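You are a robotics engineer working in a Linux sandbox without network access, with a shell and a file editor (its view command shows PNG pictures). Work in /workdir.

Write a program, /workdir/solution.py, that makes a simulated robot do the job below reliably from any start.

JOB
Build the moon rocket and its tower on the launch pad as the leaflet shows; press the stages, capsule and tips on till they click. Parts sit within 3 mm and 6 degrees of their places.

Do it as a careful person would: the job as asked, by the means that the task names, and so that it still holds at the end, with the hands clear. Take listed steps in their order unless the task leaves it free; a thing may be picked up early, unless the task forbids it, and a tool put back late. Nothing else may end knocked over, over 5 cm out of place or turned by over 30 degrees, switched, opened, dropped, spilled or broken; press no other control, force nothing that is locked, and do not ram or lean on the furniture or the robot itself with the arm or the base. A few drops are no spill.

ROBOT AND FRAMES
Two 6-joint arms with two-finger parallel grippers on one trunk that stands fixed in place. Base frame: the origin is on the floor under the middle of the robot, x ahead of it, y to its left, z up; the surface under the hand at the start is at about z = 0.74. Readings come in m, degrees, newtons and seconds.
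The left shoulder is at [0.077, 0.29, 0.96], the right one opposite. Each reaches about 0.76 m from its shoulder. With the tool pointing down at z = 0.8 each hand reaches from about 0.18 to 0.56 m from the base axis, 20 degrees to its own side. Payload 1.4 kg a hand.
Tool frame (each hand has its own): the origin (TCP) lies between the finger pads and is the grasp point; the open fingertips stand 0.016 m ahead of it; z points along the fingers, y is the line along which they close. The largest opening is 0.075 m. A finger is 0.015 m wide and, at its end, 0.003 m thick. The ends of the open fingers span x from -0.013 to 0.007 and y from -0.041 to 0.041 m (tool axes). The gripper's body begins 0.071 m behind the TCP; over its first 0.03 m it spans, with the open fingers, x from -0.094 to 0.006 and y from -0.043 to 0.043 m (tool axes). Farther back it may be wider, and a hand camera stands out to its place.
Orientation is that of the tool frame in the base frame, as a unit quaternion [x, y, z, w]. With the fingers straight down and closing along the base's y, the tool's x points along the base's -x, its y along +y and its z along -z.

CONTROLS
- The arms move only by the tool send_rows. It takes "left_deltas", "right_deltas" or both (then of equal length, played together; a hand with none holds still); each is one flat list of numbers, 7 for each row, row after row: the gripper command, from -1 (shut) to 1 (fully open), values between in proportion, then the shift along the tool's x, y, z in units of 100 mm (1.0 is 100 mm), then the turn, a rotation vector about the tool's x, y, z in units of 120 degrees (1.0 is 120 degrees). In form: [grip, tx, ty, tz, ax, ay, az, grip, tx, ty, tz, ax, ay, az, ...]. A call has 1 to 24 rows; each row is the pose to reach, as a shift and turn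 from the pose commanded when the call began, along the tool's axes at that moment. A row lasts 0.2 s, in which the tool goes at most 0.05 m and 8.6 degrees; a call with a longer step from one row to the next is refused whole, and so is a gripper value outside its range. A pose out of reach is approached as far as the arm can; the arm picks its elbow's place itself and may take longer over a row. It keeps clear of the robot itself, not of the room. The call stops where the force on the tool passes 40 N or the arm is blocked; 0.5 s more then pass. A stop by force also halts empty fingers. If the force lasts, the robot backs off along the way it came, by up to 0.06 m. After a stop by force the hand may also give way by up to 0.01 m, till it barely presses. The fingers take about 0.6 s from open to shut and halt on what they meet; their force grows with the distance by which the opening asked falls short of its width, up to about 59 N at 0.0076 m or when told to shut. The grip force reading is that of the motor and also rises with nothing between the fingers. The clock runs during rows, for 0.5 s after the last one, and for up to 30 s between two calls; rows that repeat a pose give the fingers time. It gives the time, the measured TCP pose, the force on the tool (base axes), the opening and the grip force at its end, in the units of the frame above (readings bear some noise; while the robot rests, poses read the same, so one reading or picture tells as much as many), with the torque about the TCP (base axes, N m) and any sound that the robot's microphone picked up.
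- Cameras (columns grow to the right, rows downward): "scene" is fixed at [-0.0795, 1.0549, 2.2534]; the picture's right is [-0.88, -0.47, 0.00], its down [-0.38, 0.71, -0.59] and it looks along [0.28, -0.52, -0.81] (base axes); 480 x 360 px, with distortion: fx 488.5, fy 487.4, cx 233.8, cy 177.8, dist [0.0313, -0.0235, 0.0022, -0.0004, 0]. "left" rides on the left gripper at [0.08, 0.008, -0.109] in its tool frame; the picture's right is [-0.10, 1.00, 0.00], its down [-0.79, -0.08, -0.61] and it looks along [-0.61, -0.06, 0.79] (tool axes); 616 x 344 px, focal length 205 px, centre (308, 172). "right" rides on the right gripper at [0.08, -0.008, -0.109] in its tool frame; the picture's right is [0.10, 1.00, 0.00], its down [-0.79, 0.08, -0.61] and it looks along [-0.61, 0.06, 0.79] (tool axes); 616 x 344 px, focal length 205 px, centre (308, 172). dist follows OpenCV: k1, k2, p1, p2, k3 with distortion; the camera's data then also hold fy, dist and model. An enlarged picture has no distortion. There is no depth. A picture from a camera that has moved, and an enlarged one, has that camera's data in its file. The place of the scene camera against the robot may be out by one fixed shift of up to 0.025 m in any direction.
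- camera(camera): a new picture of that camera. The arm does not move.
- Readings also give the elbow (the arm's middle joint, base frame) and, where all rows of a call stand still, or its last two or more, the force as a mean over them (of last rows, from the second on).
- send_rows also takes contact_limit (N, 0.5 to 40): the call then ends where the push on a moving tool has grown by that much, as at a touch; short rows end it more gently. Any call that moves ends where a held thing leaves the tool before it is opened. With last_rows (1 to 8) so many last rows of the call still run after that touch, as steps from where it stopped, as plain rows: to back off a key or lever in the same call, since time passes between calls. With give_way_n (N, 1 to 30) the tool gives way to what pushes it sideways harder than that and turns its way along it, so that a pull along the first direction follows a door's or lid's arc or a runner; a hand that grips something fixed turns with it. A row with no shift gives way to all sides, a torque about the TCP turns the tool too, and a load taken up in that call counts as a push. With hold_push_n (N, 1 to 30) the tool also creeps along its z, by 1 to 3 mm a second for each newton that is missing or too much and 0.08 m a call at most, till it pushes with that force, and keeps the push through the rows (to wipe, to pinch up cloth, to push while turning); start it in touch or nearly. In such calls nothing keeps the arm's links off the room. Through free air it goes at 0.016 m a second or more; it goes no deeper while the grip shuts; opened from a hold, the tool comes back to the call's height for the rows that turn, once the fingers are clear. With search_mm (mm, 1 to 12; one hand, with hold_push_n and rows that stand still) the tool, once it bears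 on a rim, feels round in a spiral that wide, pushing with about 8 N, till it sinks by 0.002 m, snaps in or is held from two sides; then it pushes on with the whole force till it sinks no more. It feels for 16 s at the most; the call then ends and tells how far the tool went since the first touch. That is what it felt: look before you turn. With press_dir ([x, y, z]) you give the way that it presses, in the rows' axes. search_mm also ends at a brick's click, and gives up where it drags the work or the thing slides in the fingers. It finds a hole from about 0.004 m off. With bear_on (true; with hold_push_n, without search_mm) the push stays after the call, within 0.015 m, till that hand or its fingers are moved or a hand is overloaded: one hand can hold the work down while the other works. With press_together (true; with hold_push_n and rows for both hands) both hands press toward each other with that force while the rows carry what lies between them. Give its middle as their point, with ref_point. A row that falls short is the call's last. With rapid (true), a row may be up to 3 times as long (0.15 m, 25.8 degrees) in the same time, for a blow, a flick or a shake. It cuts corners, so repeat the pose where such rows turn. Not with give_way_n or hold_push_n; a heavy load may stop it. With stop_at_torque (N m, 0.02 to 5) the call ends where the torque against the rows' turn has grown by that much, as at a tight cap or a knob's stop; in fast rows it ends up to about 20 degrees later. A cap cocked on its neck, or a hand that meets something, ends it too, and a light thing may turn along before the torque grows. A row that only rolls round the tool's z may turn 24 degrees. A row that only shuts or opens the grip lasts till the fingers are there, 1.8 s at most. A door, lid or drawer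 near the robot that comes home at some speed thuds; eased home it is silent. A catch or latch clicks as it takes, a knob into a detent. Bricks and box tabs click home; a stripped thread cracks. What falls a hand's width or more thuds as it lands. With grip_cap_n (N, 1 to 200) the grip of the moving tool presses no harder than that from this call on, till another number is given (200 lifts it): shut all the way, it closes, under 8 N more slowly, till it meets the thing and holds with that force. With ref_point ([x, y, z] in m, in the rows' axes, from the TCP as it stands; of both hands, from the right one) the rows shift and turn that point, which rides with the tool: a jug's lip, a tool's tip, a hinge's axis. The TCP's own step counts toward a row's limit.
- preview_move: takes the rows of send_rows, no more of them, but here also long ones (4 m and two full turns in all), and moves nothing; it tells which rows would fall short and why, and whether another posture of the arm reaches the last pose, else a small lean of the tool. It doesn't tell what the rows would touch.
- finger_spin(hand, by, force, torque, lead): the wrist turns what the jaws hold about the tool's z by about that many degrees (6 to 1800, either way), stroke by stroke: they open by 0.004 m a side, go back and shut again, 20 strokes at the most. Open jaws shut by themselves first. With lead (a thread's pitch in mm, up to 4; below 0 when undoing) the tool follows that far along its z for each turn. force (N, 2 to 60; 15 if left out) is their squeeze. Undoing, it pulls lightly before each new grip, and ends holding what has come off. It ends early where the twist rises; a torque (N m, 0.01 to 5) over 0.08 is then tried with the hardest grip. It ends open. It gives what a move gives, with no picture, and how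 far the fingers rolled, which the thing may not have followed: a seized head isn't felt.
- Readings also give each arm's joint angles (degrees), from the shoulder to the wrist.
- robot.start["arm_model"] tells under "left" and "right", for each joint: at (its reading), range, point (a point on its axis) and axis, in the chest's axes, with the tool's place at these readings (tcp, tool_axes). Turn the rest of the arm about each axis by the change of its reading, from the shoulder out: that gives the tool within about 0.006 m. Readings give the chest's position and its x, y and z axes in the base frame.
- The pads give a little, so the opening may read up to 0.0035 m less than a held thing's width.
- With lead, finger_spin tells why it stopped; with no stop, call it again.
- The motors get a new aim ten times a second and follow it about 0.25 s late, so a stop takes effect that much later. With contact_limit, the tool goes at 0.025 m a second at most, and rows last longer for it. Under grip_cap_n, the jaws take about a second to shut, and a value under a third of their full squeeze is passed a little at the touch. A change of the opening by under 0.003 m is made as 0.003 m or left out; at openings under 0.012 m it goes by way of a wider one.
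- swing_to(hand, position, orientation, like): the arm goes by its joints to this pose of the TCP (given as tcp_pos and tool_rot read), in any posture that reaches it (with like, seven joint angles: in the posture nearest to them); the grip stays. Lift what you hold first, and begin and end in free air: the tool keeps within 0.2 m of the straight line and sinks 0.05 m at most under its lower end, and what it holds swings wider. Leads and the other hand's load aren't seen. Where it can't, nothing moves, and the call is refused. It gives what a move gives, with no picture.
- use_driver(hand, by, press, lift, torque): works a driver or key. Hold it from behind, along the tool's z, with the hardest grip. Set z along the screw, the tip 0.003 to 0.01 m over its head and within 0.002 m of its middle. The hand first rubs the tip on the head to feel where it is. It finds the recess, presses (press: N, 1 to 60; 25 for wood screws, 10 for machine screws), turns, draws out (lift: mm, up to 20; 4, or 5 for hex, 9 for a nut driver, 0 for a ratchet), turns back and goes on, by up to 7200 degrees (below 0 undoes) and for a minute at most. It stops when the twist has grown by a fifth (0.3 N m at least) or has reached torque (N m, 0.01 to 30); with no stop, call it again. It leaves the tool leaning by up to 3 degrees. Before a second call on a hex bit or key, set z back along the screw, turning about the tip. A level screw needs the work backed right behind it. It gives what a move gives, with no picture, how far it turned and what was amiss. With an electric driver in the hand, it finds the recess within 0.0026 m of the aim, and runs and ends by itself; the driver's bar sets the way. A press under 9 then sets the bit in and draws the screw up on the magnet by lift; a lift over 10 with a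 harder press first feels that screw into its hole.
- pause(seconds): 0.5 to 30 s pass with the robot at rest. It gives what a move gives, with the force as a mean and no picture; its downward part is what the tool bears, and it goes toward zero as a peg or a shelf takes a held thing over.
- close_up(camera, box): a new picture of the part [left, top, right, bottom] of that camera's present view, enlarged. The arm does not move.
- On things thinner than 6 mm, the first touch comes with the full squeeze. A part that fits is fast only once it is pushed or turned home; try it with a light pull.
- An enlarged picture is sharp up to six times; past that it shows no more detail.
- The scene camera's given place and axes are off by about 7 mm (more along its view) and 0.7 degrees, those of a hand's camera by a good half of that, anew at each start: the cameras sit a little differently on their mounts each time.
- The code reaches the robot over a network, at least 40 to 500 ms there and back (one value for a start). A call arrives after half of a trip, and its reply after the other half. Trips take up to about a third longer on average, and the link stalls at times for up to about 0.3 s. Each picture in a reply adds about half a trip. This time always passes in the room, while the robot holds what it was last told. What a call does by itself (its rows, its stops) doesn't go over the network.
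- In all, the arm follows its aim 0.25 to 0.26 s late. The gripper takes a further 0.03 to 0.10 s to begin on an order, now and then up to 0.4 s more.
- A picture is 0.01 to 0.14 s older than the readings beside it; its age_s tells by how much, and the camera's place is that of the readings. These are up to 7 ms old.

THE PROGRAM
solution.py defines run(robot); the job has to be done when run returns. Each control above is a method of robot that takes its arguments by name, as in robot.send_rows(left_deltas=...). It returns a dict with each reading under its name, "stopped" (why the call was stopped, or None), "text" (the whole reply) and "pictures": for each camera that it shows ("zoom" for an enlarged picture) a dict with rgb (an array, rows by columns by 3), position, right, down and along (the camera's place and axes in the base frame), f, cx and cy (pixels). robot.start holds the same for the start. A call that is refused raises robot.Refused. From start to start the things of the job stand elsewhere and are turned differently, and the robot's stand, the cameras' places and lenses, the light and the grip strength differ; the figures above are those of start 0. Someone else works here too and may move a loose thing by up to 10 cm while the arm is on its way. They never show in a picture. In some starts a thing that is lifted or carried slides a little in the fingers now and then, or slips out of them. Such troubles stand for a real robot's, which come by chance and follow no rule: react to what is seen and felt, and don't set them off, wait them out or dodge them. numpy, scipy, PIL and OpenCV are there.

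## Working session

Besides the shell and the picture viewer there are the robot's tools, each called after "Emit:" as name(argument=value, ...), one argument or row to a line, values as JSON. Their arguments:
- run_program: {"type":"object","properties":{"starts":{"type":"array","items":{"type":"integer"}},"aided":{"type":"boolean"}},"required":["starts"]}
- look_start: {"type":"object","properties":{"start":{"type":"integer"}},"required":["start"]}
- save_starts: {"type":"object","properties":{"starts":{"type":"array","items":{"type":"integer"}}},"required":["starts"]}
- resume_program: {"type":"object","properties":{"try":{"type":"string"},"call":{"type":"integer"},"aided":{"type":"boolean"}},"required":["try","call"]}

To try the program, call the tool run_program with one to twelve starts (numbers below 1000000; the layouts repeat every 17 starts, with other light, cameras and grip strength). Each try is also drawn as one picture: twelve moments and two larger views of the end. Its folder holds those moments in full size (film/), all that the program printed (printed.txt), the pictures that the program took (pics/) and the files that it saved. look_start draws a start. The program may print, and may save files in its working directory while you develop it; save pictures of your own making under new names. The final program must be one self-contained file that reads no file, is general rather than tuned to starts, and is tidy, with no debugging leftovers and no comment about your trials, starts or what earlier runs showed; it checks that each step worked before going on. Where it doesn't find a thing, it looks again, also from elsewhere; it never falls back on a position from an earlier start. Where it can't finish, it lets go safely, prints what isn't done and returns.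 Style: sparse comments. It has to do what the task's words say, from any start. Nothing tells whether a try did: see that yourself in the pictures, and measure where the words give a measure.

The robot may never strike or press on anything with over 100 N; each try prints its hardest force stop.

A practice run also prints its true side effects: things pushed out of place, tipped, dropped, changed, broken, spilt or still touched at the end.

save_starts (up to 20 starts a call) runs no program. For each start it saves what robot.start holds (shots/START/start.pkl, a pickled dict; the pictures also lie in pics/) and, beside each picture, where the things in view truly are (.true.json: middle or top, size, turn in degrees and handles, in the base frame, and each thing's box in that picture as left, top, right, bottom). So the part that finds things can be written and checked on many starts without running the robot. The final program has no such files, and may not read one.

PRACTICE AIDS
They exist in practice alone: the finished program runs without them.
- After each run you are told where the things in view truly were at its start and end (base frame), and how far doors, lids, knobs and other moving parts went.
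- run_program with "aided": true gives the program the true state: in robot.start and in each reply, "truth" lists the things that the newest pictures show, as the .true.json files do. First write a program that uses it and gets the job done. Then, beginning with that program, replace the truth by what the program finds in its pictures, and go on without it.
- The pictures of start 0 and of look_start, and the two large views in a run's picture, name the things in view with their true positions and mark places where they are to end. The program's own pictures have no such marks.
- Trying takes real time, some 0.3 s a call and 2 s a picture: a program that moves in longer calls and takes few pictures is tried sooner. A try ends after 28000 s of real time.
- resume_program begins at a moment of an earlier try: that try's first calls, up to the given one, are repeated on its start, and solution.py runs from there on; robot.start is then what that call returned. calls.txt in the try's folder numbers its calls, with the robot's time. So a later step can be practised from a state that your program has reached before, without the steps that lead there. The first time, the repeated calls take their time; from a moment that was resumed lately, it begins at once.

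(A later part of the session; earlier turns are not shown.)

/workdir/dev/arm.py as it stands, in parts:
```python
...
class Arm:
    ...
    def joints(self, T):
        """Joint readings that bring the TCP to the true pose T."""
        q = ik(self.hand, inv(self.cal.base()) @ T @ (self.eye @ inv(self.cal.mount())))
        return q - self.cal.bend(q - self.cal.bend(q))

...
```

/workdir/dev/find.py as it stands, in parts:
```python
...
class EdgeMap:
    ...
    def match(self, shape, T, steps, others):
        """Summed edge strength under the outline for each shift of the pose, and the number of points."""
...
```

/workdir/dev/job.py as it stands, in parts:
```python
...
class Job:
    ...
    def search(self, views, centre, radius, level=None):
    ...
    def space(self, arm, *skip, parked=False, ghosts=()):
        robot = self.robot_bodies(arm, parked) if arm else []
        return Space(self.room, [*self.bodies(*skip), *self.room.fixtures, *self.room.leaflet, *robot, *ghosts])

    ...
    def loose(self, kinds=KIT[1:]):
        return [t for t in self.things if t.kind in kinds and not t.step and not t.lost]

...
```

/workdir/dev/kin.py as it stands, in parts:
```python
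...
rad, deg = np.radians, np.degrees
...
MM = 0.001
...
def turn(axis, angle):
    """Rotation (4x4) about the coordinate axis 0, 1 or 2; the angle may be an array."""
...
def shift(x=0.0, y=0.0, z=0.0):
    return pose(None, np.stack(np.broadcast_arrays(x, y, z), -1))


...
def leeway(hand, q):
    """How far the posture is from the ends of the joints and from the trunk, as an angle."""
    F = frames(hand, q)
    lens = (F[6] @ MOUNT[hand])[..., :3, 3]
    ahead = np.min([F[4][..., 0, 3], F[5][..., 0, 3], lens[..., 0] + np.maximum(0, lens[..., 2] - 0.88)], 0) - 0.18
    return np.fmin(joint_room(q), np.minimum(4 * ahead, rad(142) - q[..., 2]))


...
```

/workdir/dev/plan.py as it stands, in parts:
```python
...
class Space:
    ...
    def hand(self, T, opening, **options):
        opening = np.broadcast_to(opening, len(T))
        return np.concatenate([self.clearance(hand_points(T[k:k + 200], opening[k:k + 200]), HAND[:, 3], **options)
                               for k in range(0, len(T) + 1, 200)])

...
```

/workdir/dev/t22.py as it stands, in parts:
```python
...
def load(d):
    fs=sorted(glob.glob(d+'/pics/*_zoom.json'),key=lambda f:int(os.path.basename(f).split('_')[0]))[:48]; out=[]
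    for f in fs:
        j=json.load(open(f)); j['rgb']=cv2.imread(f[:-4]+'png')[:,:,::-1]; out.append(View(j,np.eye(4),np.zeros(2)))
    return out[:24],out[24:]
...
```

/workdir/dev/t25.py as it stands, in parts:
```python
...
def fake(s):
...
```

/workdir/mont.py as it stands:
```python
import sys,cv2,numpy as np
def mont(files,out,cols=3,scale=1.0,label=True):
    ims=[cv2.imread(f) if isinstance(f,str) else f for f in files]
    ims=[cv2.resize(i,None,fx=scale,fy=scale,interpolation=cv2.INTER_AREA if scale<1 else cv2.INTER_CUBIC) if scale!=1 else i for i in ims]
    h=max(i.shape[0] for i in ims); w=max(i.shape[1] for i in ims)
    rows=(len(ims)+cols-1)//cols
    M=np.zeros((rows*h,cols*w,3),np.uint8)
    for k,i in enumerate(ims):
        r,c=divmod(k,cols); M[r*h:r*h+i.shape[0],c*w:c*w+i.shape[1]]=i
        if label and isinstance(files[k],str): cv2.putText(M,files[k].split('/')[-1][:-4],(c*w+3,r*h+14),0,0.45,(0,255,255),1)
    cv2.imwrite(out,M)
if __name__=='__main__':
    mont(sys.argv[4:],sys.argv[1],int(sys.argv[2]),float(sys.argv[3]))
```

```bash
cd /workdir/dev; cat room.py; sed -n 1,60p find.py; cat t25.py t26.py
```

```text
from parts import *

MAT_SIZE = np.array([0.32, 0.8])
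MAT = Shape().box(0, 320, 0, 800, -8, 0).done()
CARD = Shape().box(0, 1, -210, 210, 0, 297).done()
LEAFLET = Shape().prism([(0, -6), (272, 138), (272, 156), (0, 260)], 1, -214, 214, False).done()
WALL = Shape().box(0, 1200, -100, 0, -100, 800, False).done()
NONE, GROUND, GREY, DARK, RED, GOLD = range(6)


def lattice(low, high, step, z=0.0):
    x, y = np.meshgrid(np.arange(low[0], high[0], step), np.arange(low[1], high[1], step), indexing='ij')
    return np.stack([x, y, np.full(x.shape, z)], -1)


def clear_of_fingers(view):
    image = np.ones((view.h, view.w), np.uint8)
    for shape, T, _ in view.near:
        view.paint(image, shape, T, 0, max(3, int(view.f / 100)))
    return image


def cloth_mask(view, rim=0):
    red, blue = np.moveaxis(chroma(view.rgb) - view.cast, -1, 0)
    mask = cv2.morphologyEx(np.uint8((blue - red > 0.55) & (blue > 0.15)), cv2.MORPH_OPEN, np.ones((7, 7)))
    if mask.any():
        cv2.fillConvexPoly(mask, cv2.convexHull(cv2.findNonZero(cv2.dilate(mask, np.ones((2 * rim + 1,) * 2)))), 1)
    return mask


def mat_corner(views):
    """The mat's near right corner, to the nearest grid line."""
    P = lattice((0.1, -0.6), (0.9, 0.8), 0.005, MAT_Z)
    votes = sum(v.sample((2 * green_mask(v.rgb) - 1) * clear_of_fingers(v), P) for v in views)
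    total = cv2.integral(np.tanh(votes / 2))
    i, j = np.rint(MAT_SIZE / 0.005).astype(int)
    boxes = total[i:, j:] - total[:-i, j:] - total[i:, :-j] + total[:-i, :-j]
    corner = P[np.unravel_index(np.argmax(boxes), boxes.shape)]
    fit = fit_pose(MAT, shift(*corner), views, (0.01, 0.01) + (1e-5,) * 4, 0.012)
    return np.round(fit.T[:2, 3], 2)


class Room:
    """The mat, the table under it and the leaflet behind it."""

    def __init__(self, corner):
        self.low, self.high = corner, corner + MAT_SIZE
        self.table = corner - (0.06, 0.29), self.high + (0.3, 0.2)
        self.leaflet = []
        self.fixtures = [(MAT_PEGS, shift(*corner, MAT_Z)), (WALL, shift(0, corner[1] - 0.325, TABLE_Z))]

    def inset(self, P, box=None):
        low, high = box or (self.low, self.high)
        return np.minimum(*(np.minimum(P[..., k] - low[k], high[k] - P[..., k]) for k in (0, 1)))

    def floor(self, P, margin=0.0):
        return np.where(self.inset(P) > -margin, MAT_Z, TABLE_Z)

    def labels(self, view, known=()):
        """For each pixel: bare ground, the colour of what hides it, or nothing to go by."""
        small = view.on_plane(np.moveaxis(np.mgrid[1.5:view.h:4, 1.5:view.w:4][::-1], 0, -1), MAT_Z)
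        mat, table = (cv2.resize(self.inset(small, box).clip(-1, 1), (view.w, view.h)) for box in (None, self.table))
        free = clear_of_fingers(view) * (table > 0)
        for shape, T in (*self.leaflet, *known):
            view.paint(free, shape, T, 0, 2)
        light = cv2.GaussianBlur(view.rgb, (0, 0), 1.2).max(2)
        red, blue = np.moveaxis(chroma(view.rgb) - view.cast * (light[..., None] < 245), -1, 0)
        free[cloth_mask(view, 7) > 0] = 0
        green = (red < -0.19) & (mat > -0.006)
        wood = blue[(free > 0) & (mat < -0.01)]
        pale = min(np.percentile(wood, 60), -0.2) if len(wood) > 2000 else -0.36
        wood = (blue < np.where(light < 245, 0.6 * pale - 0.025, -0.1)) & (red > -0.06) & (mat < 0.006)
        levels = [np.percentile(light[m], 60) if m.sum() > 1000 else usual for m, usual in ((green & (free > 0), 110), (wood & (free > 0), 190))]
        dark = light < np.where(mat > 0, 0.5 * levels[0], 0.42 * levels[1])
        out = np.select([(red > 0.5) & (light > 35), (blue < -0.68) & (light > 35), dark, green | wood], [RED, GOLD, DARK, GROUND], GREY)
        return (out * free).astype(np.uint8)

    def find_leaflet(self, views):
        """It stands where no picture shows the table; it leans back from the front edge of that patch."""
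        P = lattice((self.high[0] - 0.03, self.low[1] - 0.15), self.high + (0.22, 0), 0.004, TABLE_Z)
        seen = np.array([v.sample(self.labels(v), P) for v in views])
        covered = (seen > GROUND).sum(0) > 3 * (seen == GROUND).sum(0)
        covered = cv2.morphologyEx(covered.astype(np.uint8), cv2.MORPH_CLOSE, np.ones((3, 3)))
        count, parts, stats, _ = cv2.connectedComponentsWithStats(cv2.morphologyEx(covered, cv2.MORPH_OPEN, np.ones((5, 25))))
        if count < 2:
            return
        patch = parts == 1 + np.argmax(stats[1:, cv2.CC_STAT_AREA])
        columns = np.nonzero(patch.any(0))[0]
        x, y = P[patch.argmax(0)[columns], columns, :2].T
        slope, base = theilslopes(x, y, method='joint')[:2]
        y = y[np.abs(x - base - slope * y) < 0.012]
        middle = (y.min() + y.max()) / 2
        lean = shift(z=0.007) @ turn(1, rad(29))
        T = shift(base + slope * middle - 0.009, middle, TABLE_Z) @ turn(2, -np.arctan(slope)) @ lean
        self.leaflet = [(LEAFLET, fit_pose(CARD, T, views, (0.006, 0.02, 1e-5, 1e-5, 1e-5, 0.03), 0.02).T @ inv(lean))]

    def find_cloth(self, views):
        P = lattice((self.low[0], self.high[1]), self.high + 0.3, 0.01, TABLE_Z + 0.015)
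        seen = np.array([v.sample((1 + cloth_mask(v)) * clear_of_fingers(v), P) for v in views])
        patch = P[(seen == 2).sum(0) > 0.4 * (seen > 0).sum(0) + 0.5, :2] / MM
        if len(patch) > 20:
            pile = Shape().solid([(*p + rim, z) for p in patch for rim in square(0, 0, 10) for z in (0, 40)])
            self.fixtures.append((pile.done(), shift(z=TABLE_Z)))


def colour_cast(views):
    """How far the camera shows the mat off its usual colour."""
    return np.median(np.vstack([chroma(v.rgb)[green_mask(v.rgb)][::20] for v in views]), 0) - (-0.31, -0.16)
from room import *

LEVELS = np.array([3, 12, 24, 42, 75, 115]) * MM
CELL = 0.003
AGREES = {GREY: np.float32([0, -0.8, 1, 0.7, 0.2, 0.2]), DARK: np.float32([0, -0.7, 0.8, 1, 0.2, 0.2]),
          RED: np.float32([0, -1, 0.2, 0.2, 1, 0.3]), GOLD: np.float32([0, -1, 0.1, 0.1, 0.1, 1])}


class Kind:
    """A sort of part. fold: how many turns about its axis look alike (0: all); tilts: how it can rest."""

    def __init__(self, name, shape, colour, fold, tilts):
        self.name, self.shape, self.colour, self.fold = name, shape.done(), colour, fold
        shape.colour, self.need = colour, 0.28 + 0.3 * np.exp(-shape.radius / 0.03)
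        self.rests = []
        for tilt in tilts:
            T = turn(1, rad(tilt)) @ shift(*-shape.middle)
            self.rests.append(shift(z=-apply(T, shape.points)[:, 2].min()) @ T)
        P = lattice((-shape.radius - 0.01,) * 2, (shape.radius + 0.01,) * 2, 0.002)
        P = np.concatenate([P.reshape(-1, 3) + EZ * z for z in LEVELS])
        rng = np.random.default_rng(0)
        self.patterns = []
        for rest in self.rests:
            d = shape.distance(apply(inv(rest), P))
            column = d.reshape(len(LEVELS), -1)
            above = np.minimum.accumulate(column[::-1])[::-1].ravel()
            self.patterns.append([rng.permutation(P[m])[:70] for m in (d < -0.0005, (above > 0.003) & (d < 0.007))])
        P = rng.uniform(shape.low, shape.high, (4000, 3))
        self.core = P[shape.distance(P) < -0.001][:200]
        P, skin = np.vstack([shape.points, shape.edges[:, :3], self.core]), []
        apart = norm(P - shape.middle, axis=1)
        for _ in range(70):
            skin.append(P[np.argmax(apart)])
            apart = np.minimum(apart, norm(P - skin[-1], axis=1))
        self.skin = np.array(skin)

    def resting(self, T, room):
        """The pose, laid flat on the floor unless the part is near the mat's edge."""
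        middle = apply(T, self.shape.middle)
        inset = room.inset(apply(T, self.shape.points))
        rest = min(self.rests, key=lambda rest: abs(np.arccos(rest[2, 2]) - np.arccos(T[2, 2].clip(-1, 1))))
        raised = apply(T, self.shape.points)[:, 2].min() > MAT_Z + 0.008
        if raised or inset.min() < 0 < inset.max() or abs(np.arccos(rest[2, 2]) - np.arccos(T[2, 2].clip(-1, 1))) > rad(7):
            return shift(z=max(0, np.max(room.floor(apply(T, self.skin), -0.003) - apply(T, self.skin)[:, 2]))) @ T
        along = T[:2, 0 if rest[2, 2] > 0.99 else 2]
        flat = shift(*middle[:2], room.floor(middle)) @ turn(2, np.arctan2(along[1], along[0])) @ rest
        return flat if rest[2, 2] > 0.99 or not self.fold or abs(T[2, 1]) < 0.12 else T

    def yaws(self, rest):
        upright = rest[2, 2] > 0.99
        span = 2 * np.pi / (self.fold if upright and self.fold else 1)
        step = min(0.35, 0.007 / self.shape.radius)
        return np.zeros(1) if upright and not self.fold else np.linspace(0, span, int(span / step) + 1, endpoint=False)


PAD = Kind('launch pad', pad_shape(), GREY, 1, [0])
TOWER = Kind('launch tower', tower_shape(), RED, 4, [0, 90])
BOOSTER = Kind('booster pair', booster_shape(), GREY, 2, [0, 90])
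FIRST = Kind('first stage', first_shape(), GREY, 0, [0, 90])
YOKE = Kind('yoke', yoke_shape(), GREY, 2, [0])
import os; os.environ['OMP_NUM_THREADS']=os.environ['OPENBLAS_NUM_THREADS']='1'
import sys,pickle,time
from job import *
np.set_printoptions(precision=0,suppress=True,linewidth=200)
K={k.name:k for k in KIT}
def fake(s):
    f,R0,cals,eyes=pickle.load(open(f'/tmp/fd{s}.pkl','rb')); R=Room(R0.low); R.leaflet=[(LEAFLET,T) for _,T in R0.leaflet]; R.fixtures+=R0.fixtures[2:]
    job=Job.__new__(Job); job.room=R; job.arms=[]; job.things=[]; job.last=None
    for h in BASE:
        a=Arm.__new__(Arm); a.hand=h; a.cal=cals[h]; a.eye=eyes[h]; a.q=PARK[h]; a.play=np.zeros(6); a.opening=a.width=0.05; a.held=None; job.arms.append(a)
    for n,T in f:
        t=Thing(K[n],K[n].resting(T,R)); t.lost=False; job.things.append(t)
        if K[n] in STANDS: R.fixtures.append((STANDS[K[n]],t.T))
        if K[n] is PAD: job.pad=t
    return job
tilt=lambda T:deg(np.arccos(-T[2,2]))*(1 if T[2,0]>0 else -1)
def chain(job,verbose=False):
    out=[]
    for step in STEPS:
        txt=step.kind.name.split()[-1 if step.kind in(TIP,TOWER) else 0]+':'; worst=0
        for hop in range(9):
            t,m=next((o for o in job.options(step,[]) if o[1]),(None,None))
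            if m is None: txt+='FAIL'; worst=99; t=job.loose([step.kind])[0]; break
            if t is not job.last: txt+=' %s%s'%('' if t.kind is step.kind else '<'+t.kind.name+'>',t.T[:2,3]*1000); worst+=10*(t.kind is not step.kind)
            job.last=t
            a=m.arm; T0,T1=m.start@m.H,m.end@m.H; worst=max(worst,m.cost)
            a.held=None; a.opening=a.width=m.width+0.01; ok=job.space(a).route(a,a.joints(T0@shift(z=-BACK))) is not None
            a.q=a.joints(shift(z=LIFT+0.01)@T0@shift(z=-.025)); a.held=t; a.hold=inv(m.H); a.opening=a.width=m.width
            ok2=not np.isnan(a.q).any() and job.space(a,t).route(a,a.joints(shift(z=step.rise)@T1 if m.rest is None else shift(z=LIFT+0.01)@T1@shift(z=-.025))) is not None; a.q=PARK[a.hand]; a.held=None
            worst+=10*(not ok or not ok2)
            txt+=' %s%.1f(%d,%d|e%.0f,%.0f)%s%s%s'%(a.hand[0].upper(),m.cost,tilt(T0),tilt(T1),deg(a.joints(T0)[2]),deg(a.joints(T1)[2]),'' if ok else '!in','' if ok2 else '!out','' if m.rest is None else 'u' if m.rest[2,2]>.99 else 'l')
            if m.rest is None: break
            t.T=m.rest
        t.T,t.step=job.pad.T@step.seat,step
        if step.clicks:
            m=job.planner(t,LEDGES).visit(t.T,step)
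            txt+=' V'+('%s%.1f(%d,e%.0f)'%(m.arm.hand[0],m.cost,tilt(m.start@m.H),deg(m.arm.joints(m.start@m.H)[2])) if m else 'FAIL')
            if not m or m.cost>3: worst=99
        if worst>5.5 or verbose: out.append(txt)
    return out
if __name__=='__main__':
    for s in map(int,sys.argv[1:]):
        t0=time.time(); job=fake(s); print(s,'pad',job.pad.T[:2,3]*1000,'mat',job.room.low*1000,*chain(job),'%.0fs'%(time.time()-t0),sep='\n   ' if 0 else ' | ',flush=True)
from t25 import *
def top(job,sc=700):
    im=np.full((int(0.75*sc),int(1.3*sc),3),235,np.uint8)
    px=lambda P:np.int32(np.c_[(0.7-P[:,1])*sc,(0.9-P[:,0])*sc])
    R=job.room; cv2.fillConvexPoly(im,px(np.array([R.low,(R.low[0],R.high[1]),R.high,(R.high[0],R.low[1])])),(150,190,150))
    for shape,T in R.leaflet+R.fixtures+job.bodies():
        col={GREY:(130,130,130),DARK:(30,30,30),RED:(0,0,220),GOLD:(0,170,230)}.get(getattr(shape,'colour',0),(200,120,60))
        for pl,P in shape.solids: cv2.fillConvexPoly(im,cv2.convexHull(px(apply(T,P))),col)
    for a in job.arms:
        c=px(apply(a.cal.base(),BASE[a.hand][None]))[0]
        for r in (0.5,0.6,0.7): cv2.circle(im,tuple(map(int,c)),int(r*sc),(180,180,255),1)
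    return im
if __name__=='__main__':
    ims=[]
    for s in map(int,sys.argv[1:]):
        im=top(fake(s)); cv2.putText(im,str(s),(10,30),0,1,(0,0,0),2); ims.append(im)
    cv2.imwrite('../pics/a.png',np.vstack([np.hstack(ims[k:k+2]) for k in range(0,len(ims),2)]))
```

```bash
cd /workdir/dev; sed -n 1,110p kin.py; sed -n 60,80p find.py; grep 'fit measure' ../runs/034_start64/trace.txt | head -8 | cut -c1-200
```

```text
import numpy as np
from scipy.spatial.transform import Rotation as Rot

rad, deg = np.radians, np.degrees
norm = np.linalg.norm
EX, EY, EZ = np.eye(3)
MM = 0.001


def unit(v):
    v = np.asarray(v, float)
    return v / np.maximum(norm(v, axis=-1, keepdims=True), 1e-12)


def rotv(v):
    return Rot.from_rotvec(np.asarray(v, float)).as_matrix()


def logr(R):
    return Rot.from_matrix(R).as_rotvec()


def turn(axis, angle):
    """Rotation (4x4) about the coordinate axis 0, 1 or 2; the angle may be an array."""
    angle = np.asarray(angle, float)
    T = np.zeros(angle.shape + (4, 4))
    i, j = (axis + 1) % 3, (axis + 2) % 3
    T[..., axis, axis] = T[..., 3, 3] = 1
    T[..., i, i] = T[..., j, j] = np.cos(angle)
    T[..., j, i] = np.sin(angle)
    T[..., i, j] = -np.sin(angle)
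    return T


def pose(R=None, p=(0, 0, 0)):
    R, p = np.eye(3) if R is None else np.asarray(R), np.asarray(p, float)
    T = np.zeros(np.broadcast_shapes(R.shape[:-2], p.shape[:-1]) + (4, 4))
    T[..., :3, :3], T[..., :3, 3], T[..., 3, 3] = R, p, 1
    return T


def shift(x=0.0, y=0.0, z=0.0):
    return pose(None, np.stack(np.broadcast_arrays(x, y, z), -1))


def inv(T):
    Rt = np.swapaxes(T[..., :3, :3], -1, -2)
    return pose(Rt, -(Rt @ T[..., :3, 3:])[..., 0])


def apply(T, P):
    return np.asarray(P) @ np.swapaxes(T[..., :3, :3], -1, -2) + (T[..., None, :3, 3] if T.ndim > 2 else T[:3, 3])


def twist(v):
    return pose(rotv(v[3:]), v[:3])


def gap(A, B):
    """Shift and rotation vector, in world axes, that take the pose A to B."""
    return np.r_[B[:3, 3] - A[:3, 3], logr(B[:3, :3] @ A[:3, :3].T)]


def moved(T, v):
    return pose(rotv(v[3:]) @ T[:3, :3], T[:3, 3] + v[:3])


def frame_z(z, x_hint, p):
    z = unit(z)
    y = unit(np.cross(z, x_hint))
    return pose(np.stack([np.cross(y, z), y, z + 0 * y], -1), p)


def wrap(a, period=2 * np.pi):
    return (a + period / 2) % period - period / 2


UPPER, FORE, FORE_OFF, WRIST, TOOL, TOOL_OFF = 0.264, 0.245, 0.06, 0.0737, 0.1666, 0.044
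BASE = {'left': np.array([0.06, 0.3, 0.96]), 'right': np.array([0.06, -0.3, 0.96])}
SIDE = {'left': 1, 'right': -1}
Q_MIN, Q_MAX = rad([-148, -88, 16, -88, -88, -118]), rad([148, 118, 175, 88, 88, 118])
AXES = (2, 1, 1, 1, 0, 2)
LINKS = [shift(0.02), shift(z=UPPER), shift(-FORE_OFF, 0, FORE), shift(z=WRIST), shift(z=TOOL), shift(TOOL_OFF)]


def frames(hand, q):
    """Frames of the six joints (yaw, shoulder, elbow, pitch, side, roll) and of the TCP."""
    T, out = pose(None, BASE[hand]), []
    for j in range(6):
        T = T @ turn(AXES[j], q[..., j])
        out.append(T)
        T = T @ LINKS[j]
    return out + [T]


def fk(hand, q):
    return frames(hand, q)[-1]


def jacobian(hand, q, point=None):
    F = frames(hand, q)
    point = F[6][:3, 3] if point is None else point
    axes = np.array([F[j][:3, AXES[j]] for j in range(6)])
    return np.vstack([np.cross(axes, point - np.array([f[:3, 3] for f in F[:6]])).T, axes.T])


def ik(hand, T):
    """Joint angles, elbow up; NaN where the pose is out of reach."""
    z = T[..., :3, 2]
    w = T[..., :3, 3] - TOOL_OFF * T[..., :3, 0] - TOOL * z - BASE[hand]
YOKE = Kind('yoke', yoke_shape(), GREY, 2, [0])
SECOND = Kind('second stage', second_shape(), GREY, 0, [0, 98, 112])
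TAIL = Kind('tail unit', tail_shape(), DARK, 2, [0, 90])
FIN = Kind('fin', fin_shape(), RED, 1, [0])
CAPSULE = Kind('capsule', capsule_shape(), GOLD, 0, [0, 122])
TIP = Kind('booster tip', tip_shape(), RED, 0, [0, 101])
SPIKE = Kind('spike', spike_shape(), DARK, 0, [0, 90])
STANDS = {FIN: FIN_STAND, TOWER: TOWER_STAND}
KIT = [PAD, TOWER, BOOSTER, BOOSTER, FIRST, YOKE, SECOND, TAIL, FIN, FIN, CAPSULE, TIP, TIP, TIP, TIP, SPIKE]


def views_of(P, views, count=4):
    """The pictures that show most of the points largest, from so many camera places."""
    ranked = []
    for v in views:
        seen = v.sample(np.ones((v.h, v.w), bool), P)
        for shape, T, _ in v.near if seen.any() else ():
            seen &= ~shape.hides(apply(inv(T), P), apply(inv(T), v.T[:3, 3]))
        ranked.append((seen.mean() * v.f / norm(P.mean(0) - v.T[:3, 3]), seen, v))
    ranked.sort(key=lambda r: -r[0])
    shown, out = {}, []
  80   fit measure tail unit sc 0.68 n 238 d [ 0.2 -0.8 -0.6 -0.4 -0.1  0.4] sd [0.1 0.2 0.3] true [ 9.5 -0.5  0.6] y-124.0 t0
  83   fit measure tail unit sc 0.64 n 231 d [ 0.1 -0.   0.1  0.2 -0.   0. ] sd [0.1 0.2 0.2] true [ 9.5 -0.5  0.5] y-124.0 t0
 111   fit measure fin sc 0.62 n 93 d [ 0.2 -0.  -0.2 -0.  -0.8  0.6] sd [0.5 0.1 0.7] true [ 9.6 -1.2 -0.3] y-90.0 t0
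 114   fit measure fin sc 0.65 n 96 d [ 0.4 -0.1 -0.   0.2 -0.2 -0.1] sd [0.4 0.1 0.6] true [ 9.2 -1.1 -0.3] y-90.0 t0
 146   fit measure fin sc 0.61 n 100 d [ 0.2 -0.8  0.   0.2  0.1 -0.9] sd [0.3 0.1 0.7] true [ 9.7 -0.8 -0.5] y-90.0 t0
 149   fit measure fin sc 0.65 n 95 d [ 0.6  0.8  0.1 -0.2 -0.1 -0.1] sd [0.3 0.1 0.6] true [ 9.1 -1.6 -0.6] y-90.0 t0
 179   fit measure booster pair sc 0.49 n 129 d [ 0.8 -0.6  0.4 -0.  -0.2  0.3] sd [0.2 0.3 0.5] true [ 9.1 -0.6 -0.9] y-17.0 t0
 182   fit measure booster pair sc 0.54 n 174 d [-0.7  0.2  0.1 -0.1  0.2  0. ] sd [0.2 0.2 0.4] true [ 9.8 -0.8 -1. ] y-17.0 t0
```

```bash
cd /workdir/dev; python3 t26.py 12 13 4 8 >/dev/null 2>&1; echo ok
```

```text
ok
```

View /workdir/pics/a.png

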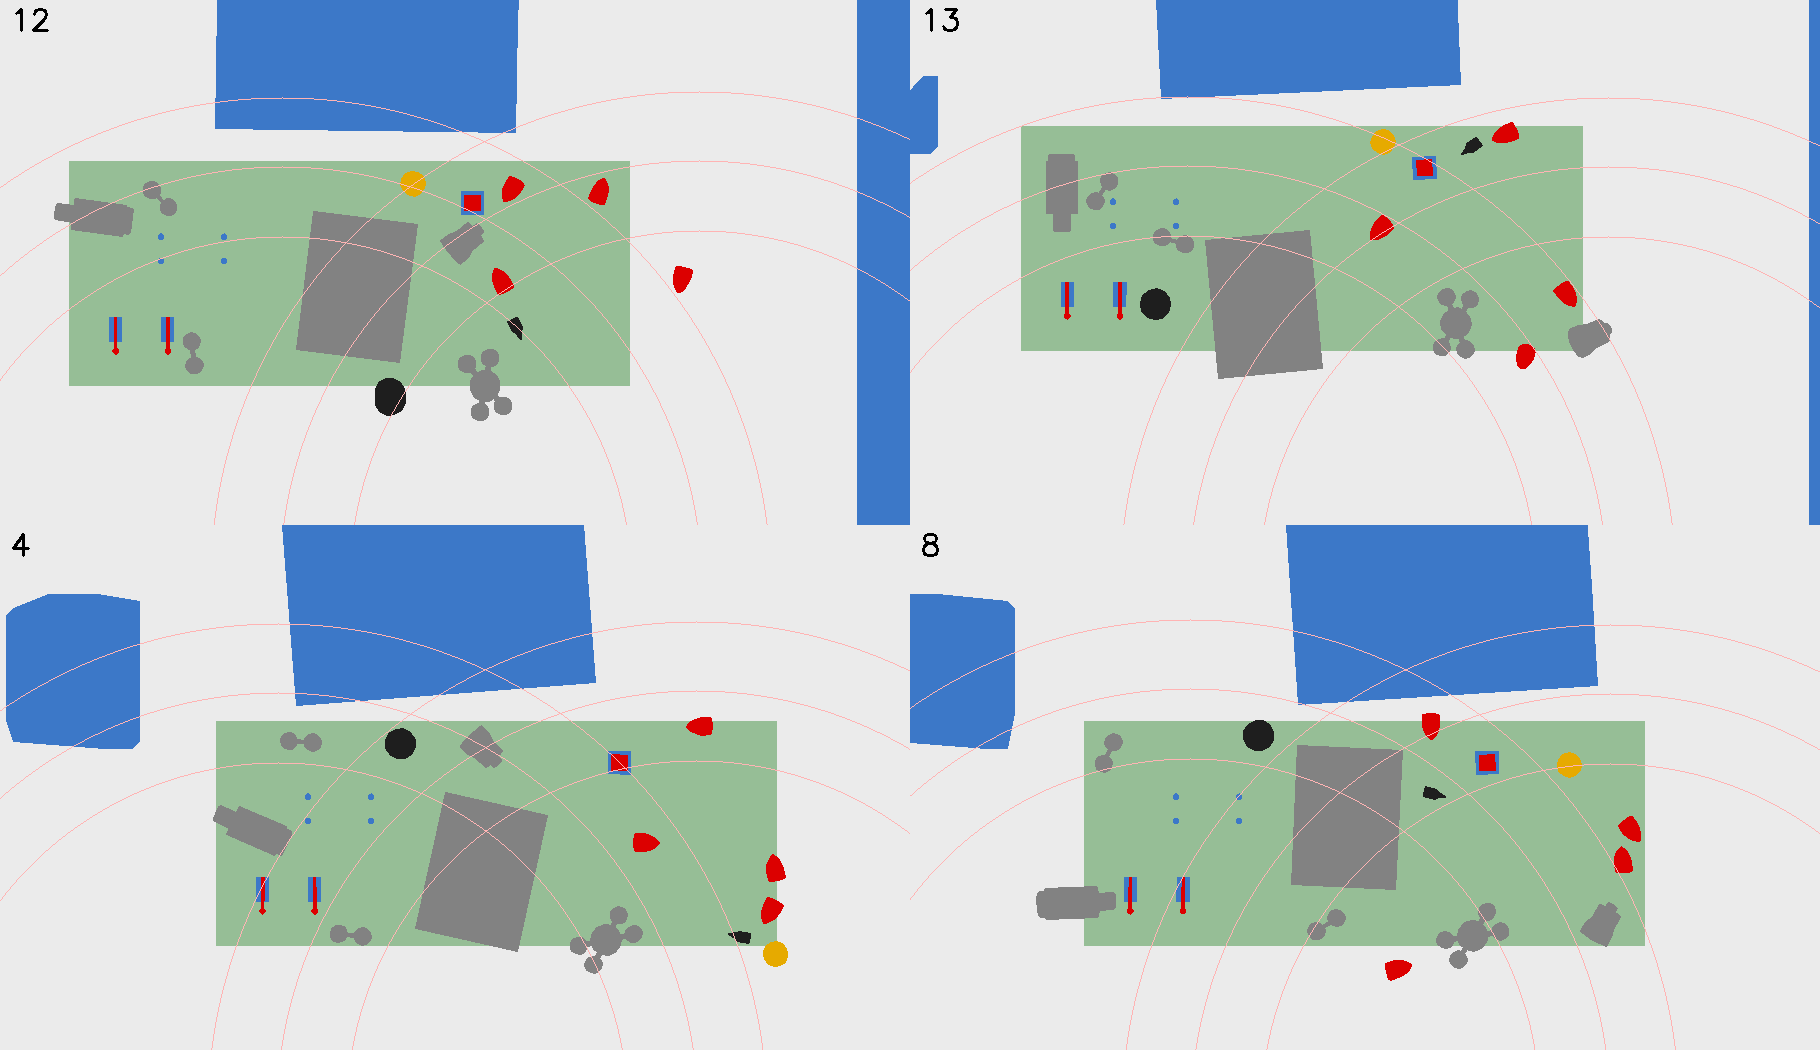

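```bash
cd /workdir/dev; sed -n 106,135p kin.py; cat > t34.py <<'E'
from t25 import *
np.set_printoptions(precision=1)
job=fake(13); t=job.loose([CAPSULE])[0]; print(t.T[:3,3]*1000)
sp=job.space(None,t)
for arm in job.arms:
  for tilt in (-37.5,-41,-45,-47,-49,-52):
    for z,across,depth in ((7,1,14),(9,1,14),(9,-1,11),(10,3,14)):
      best=None
      for yaw in np.arange(0,360,5):
        H=shift(z=z*MM)@turn(1,rad(180+tilt))@shift(-across*MM,0,-depth*MM)
        for s in (1,-1):
          H=shift(z=z*MM)@turn(1,rad(180+s*tilt))@shift(-across*MM,0,-depth*MM)
          T=t.T@turn(2,rad(yaw))@H
          q=arm.joints(T)
          if np.isnan(q).any(): continue
          c=(deg(q[2]),deg(leeway(arm.hand,q)),sp.hand(T[None],0.039,floor=1)[0]*1000,yaw,s)
          if c[1]>2 and c[2]>-0.5 and (best is None or c>best): best=c
      if best: print(arm.hand,tilt,z,across,depth,np.array(best))
E
python3 t34.py
```

```text
def ik(hand, T):
    """Joint angles, elbow up; NaN where the pose is out of reach."""
    z = T[..., :3, 2]
    w = T[..., :3, 3] - TOOL_OFF * T[..., :3, 0] - TOOL * z - BASE[hand]
    yaw = np.arctan2(w[..., 1], w[..., 0])
    ahead = z[..., 0] * np.cos(yaw) + z[..., 1] * np.sin(yaw)
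    side = np.arcsin(np.clip(z[..., 0] * np.sin(yaw) - z[..., 1] * np.cos(yaw), -1, 1))
    pitch = wrap(np.arctan2(ahead, z[..., 2]) - 2.2) + 2.2
    r = np.hypot(w[..., 0], w[..., 1]) - 0.02 - WRIST * np.sin(pitch)
    h = w[..., 2] - WRIST * np.cos(pitch)
    fore = np.hypot(FORE, FORE_OFF)
    c = (r * r + h * h - UPPER ** 2 - fore ** 2) / (2 * UPPER * fore)
    bend = np.where(np.abs(c) <= 1, np.arccos(np.clip(c, -1, 1)), np.nan)
    shoulder = np.arctan2(r, h) - np.arctan2(fore * np.sin(bend), UPPER + fore * c)
    elbow = bend + np.arctan2(FORE_OFF, FORE)
    M = inv(turn(2, yaw) @ turn(1, pitch) @ turn(0, side)) @ T
    return np.stack([yaw, shoulder, elbow, pitch - shoulder - elbow, side, np.arctan2(M[..., 1, 0], M[..., 0, 0])], -1)


def joint_room(q):
    return np.nan_to_num(np.minimum(q - Q_MIN, Q_MAX - q), nan=-1).min(-1)


def read_joints(reply, hand):
    """Joint angles from the joint readings and the finer TCP reading together."""
    s, a = SIDE[hand], reply[hand + '_joint angles']
    q = rad([-s * a[0], a[1], a[3], a[4], s * (90 - a[5]), -s * a[6]])
    T = pose(Rot.from_quat(reply[hand + '_tool_rot']).as_matrix(), reply[hand + '_tcp_pos'])
    weight = np.repeat([10.0, 0.5], 3)
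[697.5  24.1 748. ]
left -49 7 1 14 [ 30.4  14.4   1.6 335.    1. ]
left -49 9 1 14 [ 30.4  14.4   3.6 335.    1. ]
left -49 9 -1 11 [ 28.9  12.9   0.1 335.    1. ]
left -49 10 3 14 [ 28.2  12.2   6.1 335.    1. ]
```

```bash
cd /workdir/runs; cat > /workdir/dev/t35.py <<'E'
import re,glob,sys,collections
st=collections.defaultdict(list)
for f in sorted(glob.glob('/workdir/runs/0*/trace.txt')):
    L=[l for l in open(f) if '    true ' not in l]
    for i,l in enumerate(L):
        m=re.search(r'PLAN t\d+ cpu\d+ (.+?) \[(.*?)\] (\w+) cost (\S+) w(\d+) tilt (\S+)->(\S+) (\w+)',l)
        if not m or m[8]=='visit': continue
        res='?'; 
        for k in L[i+1:]:
            if 'PLAN' in k: break
            if 'SETBACK' in k: res=k.split('SETBACK')[1].strip(); break
            if re.match(r'\s*\d+ (seat|set_down)',k): res='ok'; break
        if res!='?': st[m[1],m[5]].append((res,f.split('/')[3],l.split()[0]))
for k in sorted(st):
    v=st[k]; print(k,len(v),'ok',sum(r[0]=='ok' for r in v),[(r[0][4:30],r[1],r[2]) for r in v if r[0]!='ok' and r[1]>='020'][:6])
E
python3 /workdir/dev/t35.py; cat /workdir/dev/sol_crush.py /workdir/dev/sol_dev.py
```

```text
('booster pair', '25') 29 ok 26 [('', '030_start28', '103'), ('', '030_start37', '103')]
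('booster pair', '59') 18 ok 17 [('e', '030_start39', '104')]
('booster tip', '25') 140 ok 123 [('fingers closed beside the ', '021_start11', '368'), ('booster tip is not where i', '025_start11', '436'), ('booster tip is not where i', '025_start11', '526'), ('booster tip is not where i', '025_start4', '453'), ('fingers closed beside the ', '026_start35', '527'), ('booster tip is not where i', '026_start35', '543')]
('booster tip', '34') 7 ok 1 [('fingers closed beside the ', '026_start35', '427'), ('booster tip is not where i', '026_start35', '442'), ('e is no free way for the r', '026_start35', '542'), ('fingers closed beside the ', '034_start52', '348'), ('fingers closed beside the ', '034_start63', '474'), ('booster tip is not where i', '034_start63', '488')]
('booster tip', '35') 1 ok 1 []
('capsule', '35') 16 ok 11 [('right hand did not get the', '025_start26', '716'), ('', '030_start28', '292'), ('', '030_start37', '288'), ('', '030_start39', '288'), ('capsule is not where it wa', '034_start64', '744')]
('capsule', '7') 3 ok 0 [('fingers closed beside the ', '026_start46', '704'), ('capsule is not where it wa', '026_start46', '718'), ('capsule has shifted in the', '034_start64', '722')]
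('fin', '4') 60 ok 53 [('fin has shifted in the fin', '026_start47', '107'), ('fin has shifted in the fin', '026_start47', '130'), ('fin has shifted in the fin', '026_start47', '154'), ('fin has shifted in the fin', '026_start47', '176'), ('fin has shifted in the fin', '026_start47', '235'), ('fingers closed beside the ', '026_start47', '256')]
('first stage', '24') 15 ok 15 []
('first stage', '44') 26 ok 22 [('first stage is not where i', '026_start46', '238'), ('e', '030_start28', '127'), ('e', '030_start37', '127'), ('e', '030_start39', '133')]
('launch tower', '22') 23 ok 16 [('', '030_start28', '326'), ('', '030_start37', '341'), ('', '030_start39', '342'), ('fingers closed beside the ', '034_start52', '988'), ('fingers closed beside the ', '034_start52', '1079'), ('launch tower is not where ', '034_start52', '1092')]
('second stage', '35') 30 ok 22 [('left hand did not get ther', '025_start28', '652'), ('fingers closed beside the ', '026_start39', '859'), ('second stage is not where ', '026_start39', '873'), ('second stage is not where ', '026_start39', '899'), ('second stage is not where ', '026_start39', '1024'), ('', '030_start28', '263')]
('second stage', '44') 3 ok 2 [('second stage is not where ', '026_start39', '1046')]
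('spike', '15') 19 ok 16 [('right hand did not get the', '030_start28', '317'), ('e', '030_start37', '311'), ('e', '030_start39', '314')]
('tail unit', '44') 28 ok 25 [('e', '030_start28', '75'), ('e', '030_start37', '75'), ('e', '030_start39', '76')]
('yoke', '44') 22 ok 19 [('e', '030_start28', '156'), ('e', '030_start37', '157'), ('e', '030_start39', '164')]
import sys
sys.path.insert(0,'/workdir/dev')
import devrun
from job import *
class Gone(Setback): pass
def main(robot,job,cfg):
    job=Job(robot); job.survey()
    old=Arm.grip
    def grip(arm,opening,rows=2):
        if opening>0: return old(arm,opening,rows)
        out=[]
        for c in (10,20,24,26,28,30,32,34,36,38,40,43,46,50,55,60,200):
            arm.send([arm.aim]*2,0,grip_cap_n=c); r=robot.last
            out.append('%d:%.0f'%(c,r[arm.hand+'_gripper_force']))
            if 'crash' in str(r.get('heard')): out.append('CRASH'); break
        print(name,arm.hand,*out[-5:]); devrun.log(name,*out)
        old(arm,arm.width+0.012 if 'CRASH' not in out else 0.05)
        raise Gone('CRASH' in out)
    Arm.grip=grip
    for k in (0,3,5,6,7,7,7,11,12,13,14):
        step=STEPS[k]; name=step.kind.name
        for thing in [t for t in job.things if t.kind is step.kind and not t.lost]:
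            move=job.planner(thing).plan(thing.T,job.pad.T@step.seat,step,[])
            if move:
                try:
                    job.clear_way(move.arm); job.pick(thing,move)
                except Gone as e: thing.lost=e.args[0]
                except Setback as e: print(name,e)
                break
def run(robot): devrun.run(robot,main)
import sys
sys.path.insert(0,'/workdir/dev')
import devrun
from job import *
def main(robot,job,cfg):
    if job is None:
        job=Job(robot); job.survey()
    for step in STEPS[:cfg.get('steps',99)]:
        job.do(step)
    job.clear_way()
def run(robot): devrun.run(robot,main)
```

```bash
cd /workdir; python3 - <<'E'
import json,glob
j=json.load(open(glob.glob('shots/1/pics/*scene*.true.json')[0] if glob.glob('shots/1/pics/*scene*.true.json') else glob.glob('shots/1/**/*.true.json',recursive=True)[0]))
th=j if isinstance(j,list) else j.get('things')
for t in th:
    if 'tower' in t['name']: print(t)
E
grep -v '    true ' runs/034_start52/trace.txt | grep -n 'tower' | head -24 | cut -c1-200; ls runs/034_start52/ov | grep tower | head -12 | tr '\n' ' '; python3 mont.py pics/a.png 2 1.5 runs/025_start28/pics/1000_zoom.png runs/034_start52/pics/904_zoom.png
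```

```text
{'name': 'launch tower', 'centre': [0.512, -0.025, 0.833], 'size': [0.022, 0.022, 0.17], 'yaw': -90.0, 'tilt': 0, 'foot_top_z': [0.748, 0.918], 'box': [220, 56, 233, 123]}
758: 826 PLAN t1173 cpu102 launch tower [510.4 -25.1 748. ] left cost 1.4 w22 tilt -30->-30 seat H[ -3.9   0.  144.7]
761: 832   fit measure launch tower sc 0.74 n 170 d [ 3.1  0.  -0.9 -0.1 -0.5  0.4] sd [0.8 0.3 0.6] true [-1.5  0.   0.9] y-90.0 t0
763: 835   fit measure launch tower sc 0.81 n 172 d [ 0.3  0.2 -0.8  0.1  0.4 -0.7] sd [0.7 0.3 0.4] true [-1.8 -0.1  1.7] y-90.0 t0
772: 844   fit check_hold launch tower sc 0.88 n 140 d [ 0.1  0.7  0.6  0.   1.  -1.6] sd [0.8 0.3 0.4] true [-2.5  0.6  0.9] y-90.0 t1
775: 847   fit check_hold launch tower sc 0.86 n 140 d [-0.   0.1 -0.   0.2  0.1 -0.2] sd [0.8 0.3 0.4] true [-1.4  0.4  0.6] y-89.0 t1
783: 854   fit check_hold launch tower sc 0.88 n 140 d [-0.2  0.1 -0.1 -0.1  0.1 -0.1] sd [0.9 0.3 0.4] true [-1.5  0.5  1.6] y-89.0 t1
789: 858 LOWER launch tower False [12.4 -5.8 10.1 -0.9 -1.9  0.4]
791: 861   fit check_hold launch tower sc 0.85 n 140 d [-0.1 -0.1  0.6 -0.1  0.7 -0. ] sd [0.9 0.3 0.4] true [-4.8 -0.2  1.1] y-89.0 t1
797: 865 LOWER launch tower False [13.7 -8.1 10.5 -1.3 -2.2  0.4]
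799: 868   fit check_hold launch tower sc 0.70 n 138 d [-0.6 -0.2  2.  -0.6 -2.  -0. ] sd [1.  0.3 0.5] true [-4.5  0.1 -0.2] y-89.0 t2
804: 871 LOWER launch tower False [15.8 -8.4 12.1 -1.2 -2.4  0.3]
806: 874   fit check_hold launch tower sc 0.72 n 139 d [-0.6 -0.1  0.6 -0.1 -0.5 -0.4] sd [0.9 0.3 0.5] true [-4.   0.4 -1.3] y-89.0 t2
811: 877 LOWER launch tower False [11.2 -3.5 11.5 -0.4 -1.7  0.2]
813: 880   fit check_hold launch tower sc 0.72 n 138 d [-0.7 -0.1  0.8 -0.1 -0.3 -0.3] sd [0.9 0.3 0.5] true [-5.   0.2 -0.6] y-89.0 t3
819: 884 LOWER launch tower False [14.6 -7.2 12.  -1.  -2.3  0.4]
821: 887   fit check_hold launch tower sc 0.68 n 140 d [-1.1 -0.2  0.8 -0.2  1.  -0.2] sd [0.9 0.3 0.5] true [-5.2  0.4 -0.2] y-89.0 t3
827: 891 LOWER launch tower False [12.2 -4.  11.  -0.5 -1.9  0.3]
829: 894   fit check_hold launch tower sc 0.67 n 141 d [-1.1 -0.   0.5  0.2  1.1 -0.5] sd [0.9 0.3 0.5] true [-5.4  0.7 -0.4] y-88.0 t4
834: 897 LOWER launch tower False [ 9.8 -5.  11.9 -0.6 -1.5  0.1]
836: 900   fit check_hold launch tower sc 0.68 n 142 d [-1.1 -0.1  0.3 -0.   0.9 -0.3] sd [0.9 0.3 0.5] true [-5.2  0.5 -0.8] y-88.0 t4
843: 905 LOWER launch tower False [13.6 -3.6 10.8 -0.4 -2.2  0.4]
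845: 908   fit check_hold launch tower sc 0.69 n 142 d [-0.3 -0.1  0.6 -0.2 -1.  -0.2] sd [0.9 0.3 0.5] true [-3.3  0.5 -1. ] y-88.0 t2
850: 911 LOWER launch tower False [11.6 -4.4 12.6 -0.5 -2.   0.2]
852: 914   fit check_hold launch tower sc 0.69 n 142 d [-0.3  0.   0.3  0.1 -0.1 -0.3] sd [0.9 0.3 0.4] true [-4.4  0.1 -1.4] y-88.0 t3
0832_measure_launchtower.jpg 0835_measure_launchtower.jpg 0844_check_hold_launchtower.jpg 0847_check_hold_launchtower.jpg 0854_check_hold_launchtower.jpg 0861_check_hold_launchtower.jpg 0868_check_hold_launchtower.jpg 0874_check_hold_launchtower.jpg 0880_check_hold_launchtower.jpg 0887_check_hold_launchtower.jpg 0894_check_hold_launchtower.jpg 0900_check_hold_launchtower.jpg 
```

View /workdir/pics/a.png

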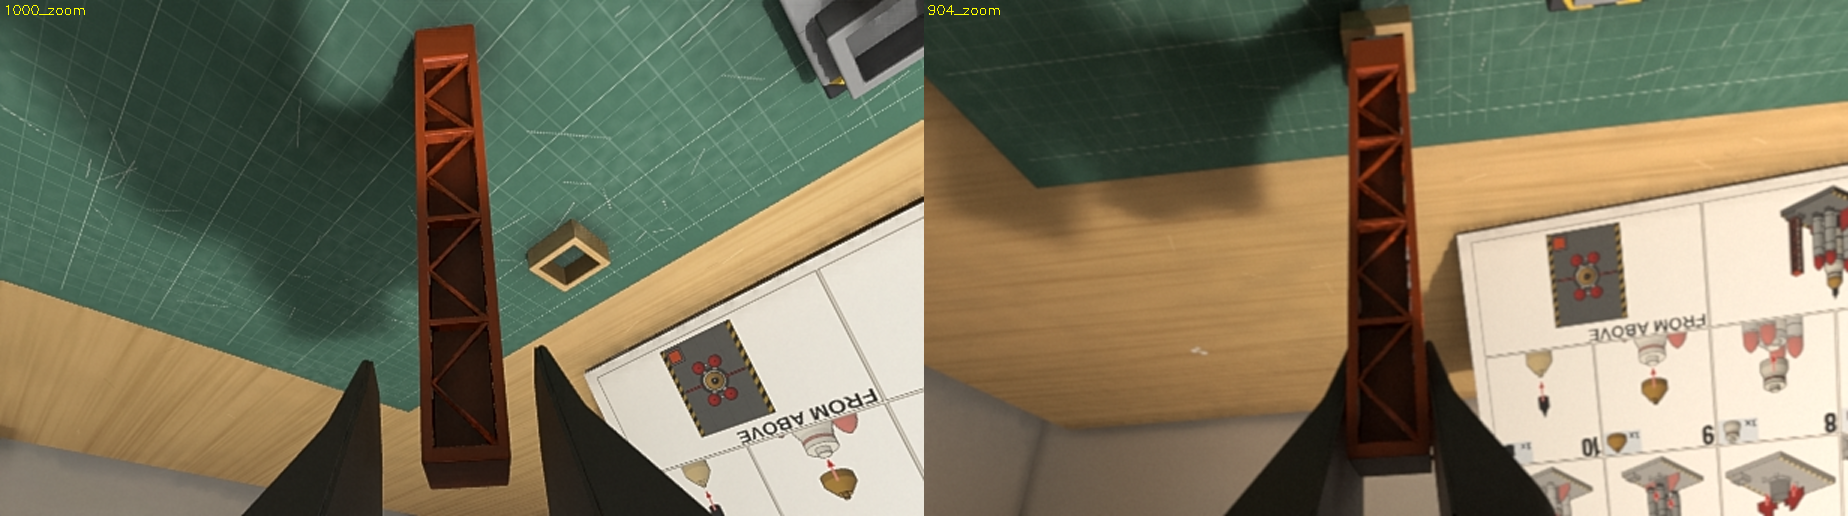

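```bash
cd /workdir/dev; sed -n 1,60p vis.py; cat tools.py | head -40; ls ../runs/034_start52/pics | sed -n 1795,1815p | tr '\n' ' '; cat ../runs/034_start52/pics/904_zoom.json; ls ../runs/034_start52/ck | sort -n | tail -12 | tr '\n' ' '
```

```text
import copy
import cv2
from kin import *

MAT_Z, TABLE_Z = 0.748, 0.74


class View:
    """A picture with its pinhole, the camera's pose T and the bodies near the lens that hide things."""

    def __init__(self, picture, T, cast):
        self.rgb, self.T, self.cast = np.ascontiguousarray(picture['rgb']), T, cast
        self.f, self.c = float(picture['f']), np.array([picture['cx'], picture['cy']], float) - 0.5
        self.h, self.w = self.rgb.shape[:2]
        self.near, self.cache = [], {}

    def blurred(self, step):
        level = int(round(np.log2(step) * 1.5))
        if level not in self.cache:
            self.cache[level] = cv2.GaussianBlur(self.rgb.astype(np.float32), (0, 0), 0.7 * 2 ** (level / 1.5))
        return self.cache[level]

    def posed(self, T):
        """The same picture, with the camera's pose given anew."""
        view = copy.copy(self)
        view.T, view.near = T, [(shape, T @ inv(self.T) @ Tn, slack) for shape, Tn, slack in self.near]
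        return view

    def pix(self, Pc):
        return Pc[..., :2] / np.maximum(Pc[..., 2:], 1e-3) * self.f + self.c

    def project(self, P):
        return self.pix((np.asarray(P) - self.T[:3, 3]) @ self.T[:3, :3])

    def sample(self, image, P):
        """What an image of this view's size holds where the points fall; 0 outside."""
        Pc = (np.asarray(P) - self.T[:3, 3]) @ self.T[:3, :3]
        u, v = np.moveaxis(np.rint(self.pix(Pc)).astype(int), -1, 0)
        inside = (u >= 0) & (u < self.w) & (v >= 0) & (v < self.h) & (Pc[..., 2] > 0)
        return image[v * inside, u * inside] * inside

    def paint(self, image, shape, T, value, rim=3):
        """Fills the shape's silhouette."""
        for _, points in shape.solids:
            P = apply(inv(self.T) @ T, points)
            front, back = P[P[:, 2] > 0.005], P[P[:, 2] <= 0.005]
            if len(front):
                cut = front[:, None] + (back - front[:, None]) * ((0.005 - front[:, None, 2:]) / (back[:, 2:] - front[:, None, 2:]))
                hull = cv2.convexHull(self.pix(np.vstack([front, cut.reshape(-1, 3)])).clip(-3e4, 3e4).round().astype(np.int32))
                cv2.fillConvexPoly(image, hull, value)
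                if rim:
                    cv2.polylines(image, [hull], True, value, 2 * rim)
        return image

    def rays(self, uv):
        uv = np.asarray(uv, float)
        return np.concatenate([(uv - self.c) / self.f, np.ones(uv.shape[:-1] + (1,))], -1)

    def on_plane(self, uv, z):
        d = self.rays(uv) @ self.T[:3, :3].T
from vis import *
import pickle,time,sys
sys.path.insert(0,'/workdir')
from mont import mont
np.set_printoptions(precision=2,suppress=True,linewidth=170)
def ortho(v,x0,x1,y0,y1,z,res):
    X,Y=np.meshgrid(np.arange(x1,x0,-res),np.arange(y1,y0,-res),indexing='ij')
    uv=v.project(np.stack([X,Y,X*0+z],-1)).astype(np.float32)
    return cv2.remap(v.rgb,uv[...,0],uv[...,1],cv2.INTER_CUBIC)[:,:,::-1].copy()
def gridlines(im,x0,x1,y0,y1,res,step=0.1):
    for x in np.arange(np.ceil(x0/step)*step,x1,step):
        r=int(round((x1-x)/res)); cv2.line(im,(0,r),(im.shape[1],r),(255,0,255),1); cv2.putText(im,'%.2f'%x,(2,r-2),0,0.4,(255,0,0),1)
    for y in np.arange(np.ceil(y0/step)*step,y1,step):
        c=int(round((y1-y)/res)); cv2.line(im,(c,0),(c,im.shape[0]),(255,0,255),1); cv2.putText(im,'%.2f'%y,(c+2,12),0,0.4,(255,0,0),1)
    return im
def plane_view(v,F,u0,u1,w0,w1,res,step=0.01,gamma=0.7,lines=True):
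    """rectify on the x-z plane of frame F: x to the right, z up"""
    U,W=np.meshgrid(np.arange(u0,u1,res),np.arange(w1,w0,-res))
    uv=v.project(apply(F,np.stack([U,U*0,W],-1))).astype(np.float32)
    im=cv2.remap(v.rgb,uv[...,0],uv[...,1],cv2.INTER_CUBIC)[:,:,::-1]
    im=np.ascontiguousarray((255*(im/255.)**gamma).astype(np.uint8)); o=im.copy()
    for x in np.arange(np.ceil(u0/step)*step,u1,step):
        c=int(round((x-u0)/res)); cv2.line(o,(c,0),(c,im.shape[0] if lines else 8),(255,0,255),1); cv2.putText(im,'%g'%round(x*1000),(c+1,10),0,0.35,(255,0,0),1)
    for z in np.arange(np.ceil(w0/step)*step,w1,step):
        r=int(round((w1-z)/res)); cv2.line(o,(0,r),(im.shape[1] if lines else 8,r),(255,0,255),1); cv2.putText(im,'%g'%round(z*1000),(1,r-1),0,0.35,(255,0,0),1)
    return cv2.addWeighted(im,0.7,o,0.3,0)
from shapes import *
def draw(v,items,scale=1,gamma=0.8,others=()):
    im=np.ascontiguousarray((255*(v.rgb[:,:,::-1]/255.)**gamma).astype(np.uint8))
    if scale!=1: im=cv2.resize(im,None,fx=scale,fy=scale,interpolation=cv2.INTER_CUBIC)
    for k,(s,T) in enumerate(items):
        P,D=visible_outline(s,T,v,list(others)+[o for j,o in enumerate(items) if j!=k],1500)
        for p in (v.project(apply(T,P))+0.5)*scale-0.5: cv2.circle(im,(int(p[0]*16),int(p[1]*16)),10,(255,0,255),-1,cv2.LINE_AA,4)
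    return im
{"position": [0.369, -0.0301, 0.9977], "right": [0.0184, 0.9994, -0.0302], "down": [0.3604, 0.0215, 0.9325], "along": [0.9326, -0.028, -0.3597], "f": 318.5, "cx": 319.0, "cy": 266.9, "age_s": 0.051}710.pkl 745.pkl 765.pkl 790.pkl 826.pkl 921.pkl 988.pkl 1002.pkl 1039.pkl 1092.pkl 1098.pkl 1124.pkl 
```

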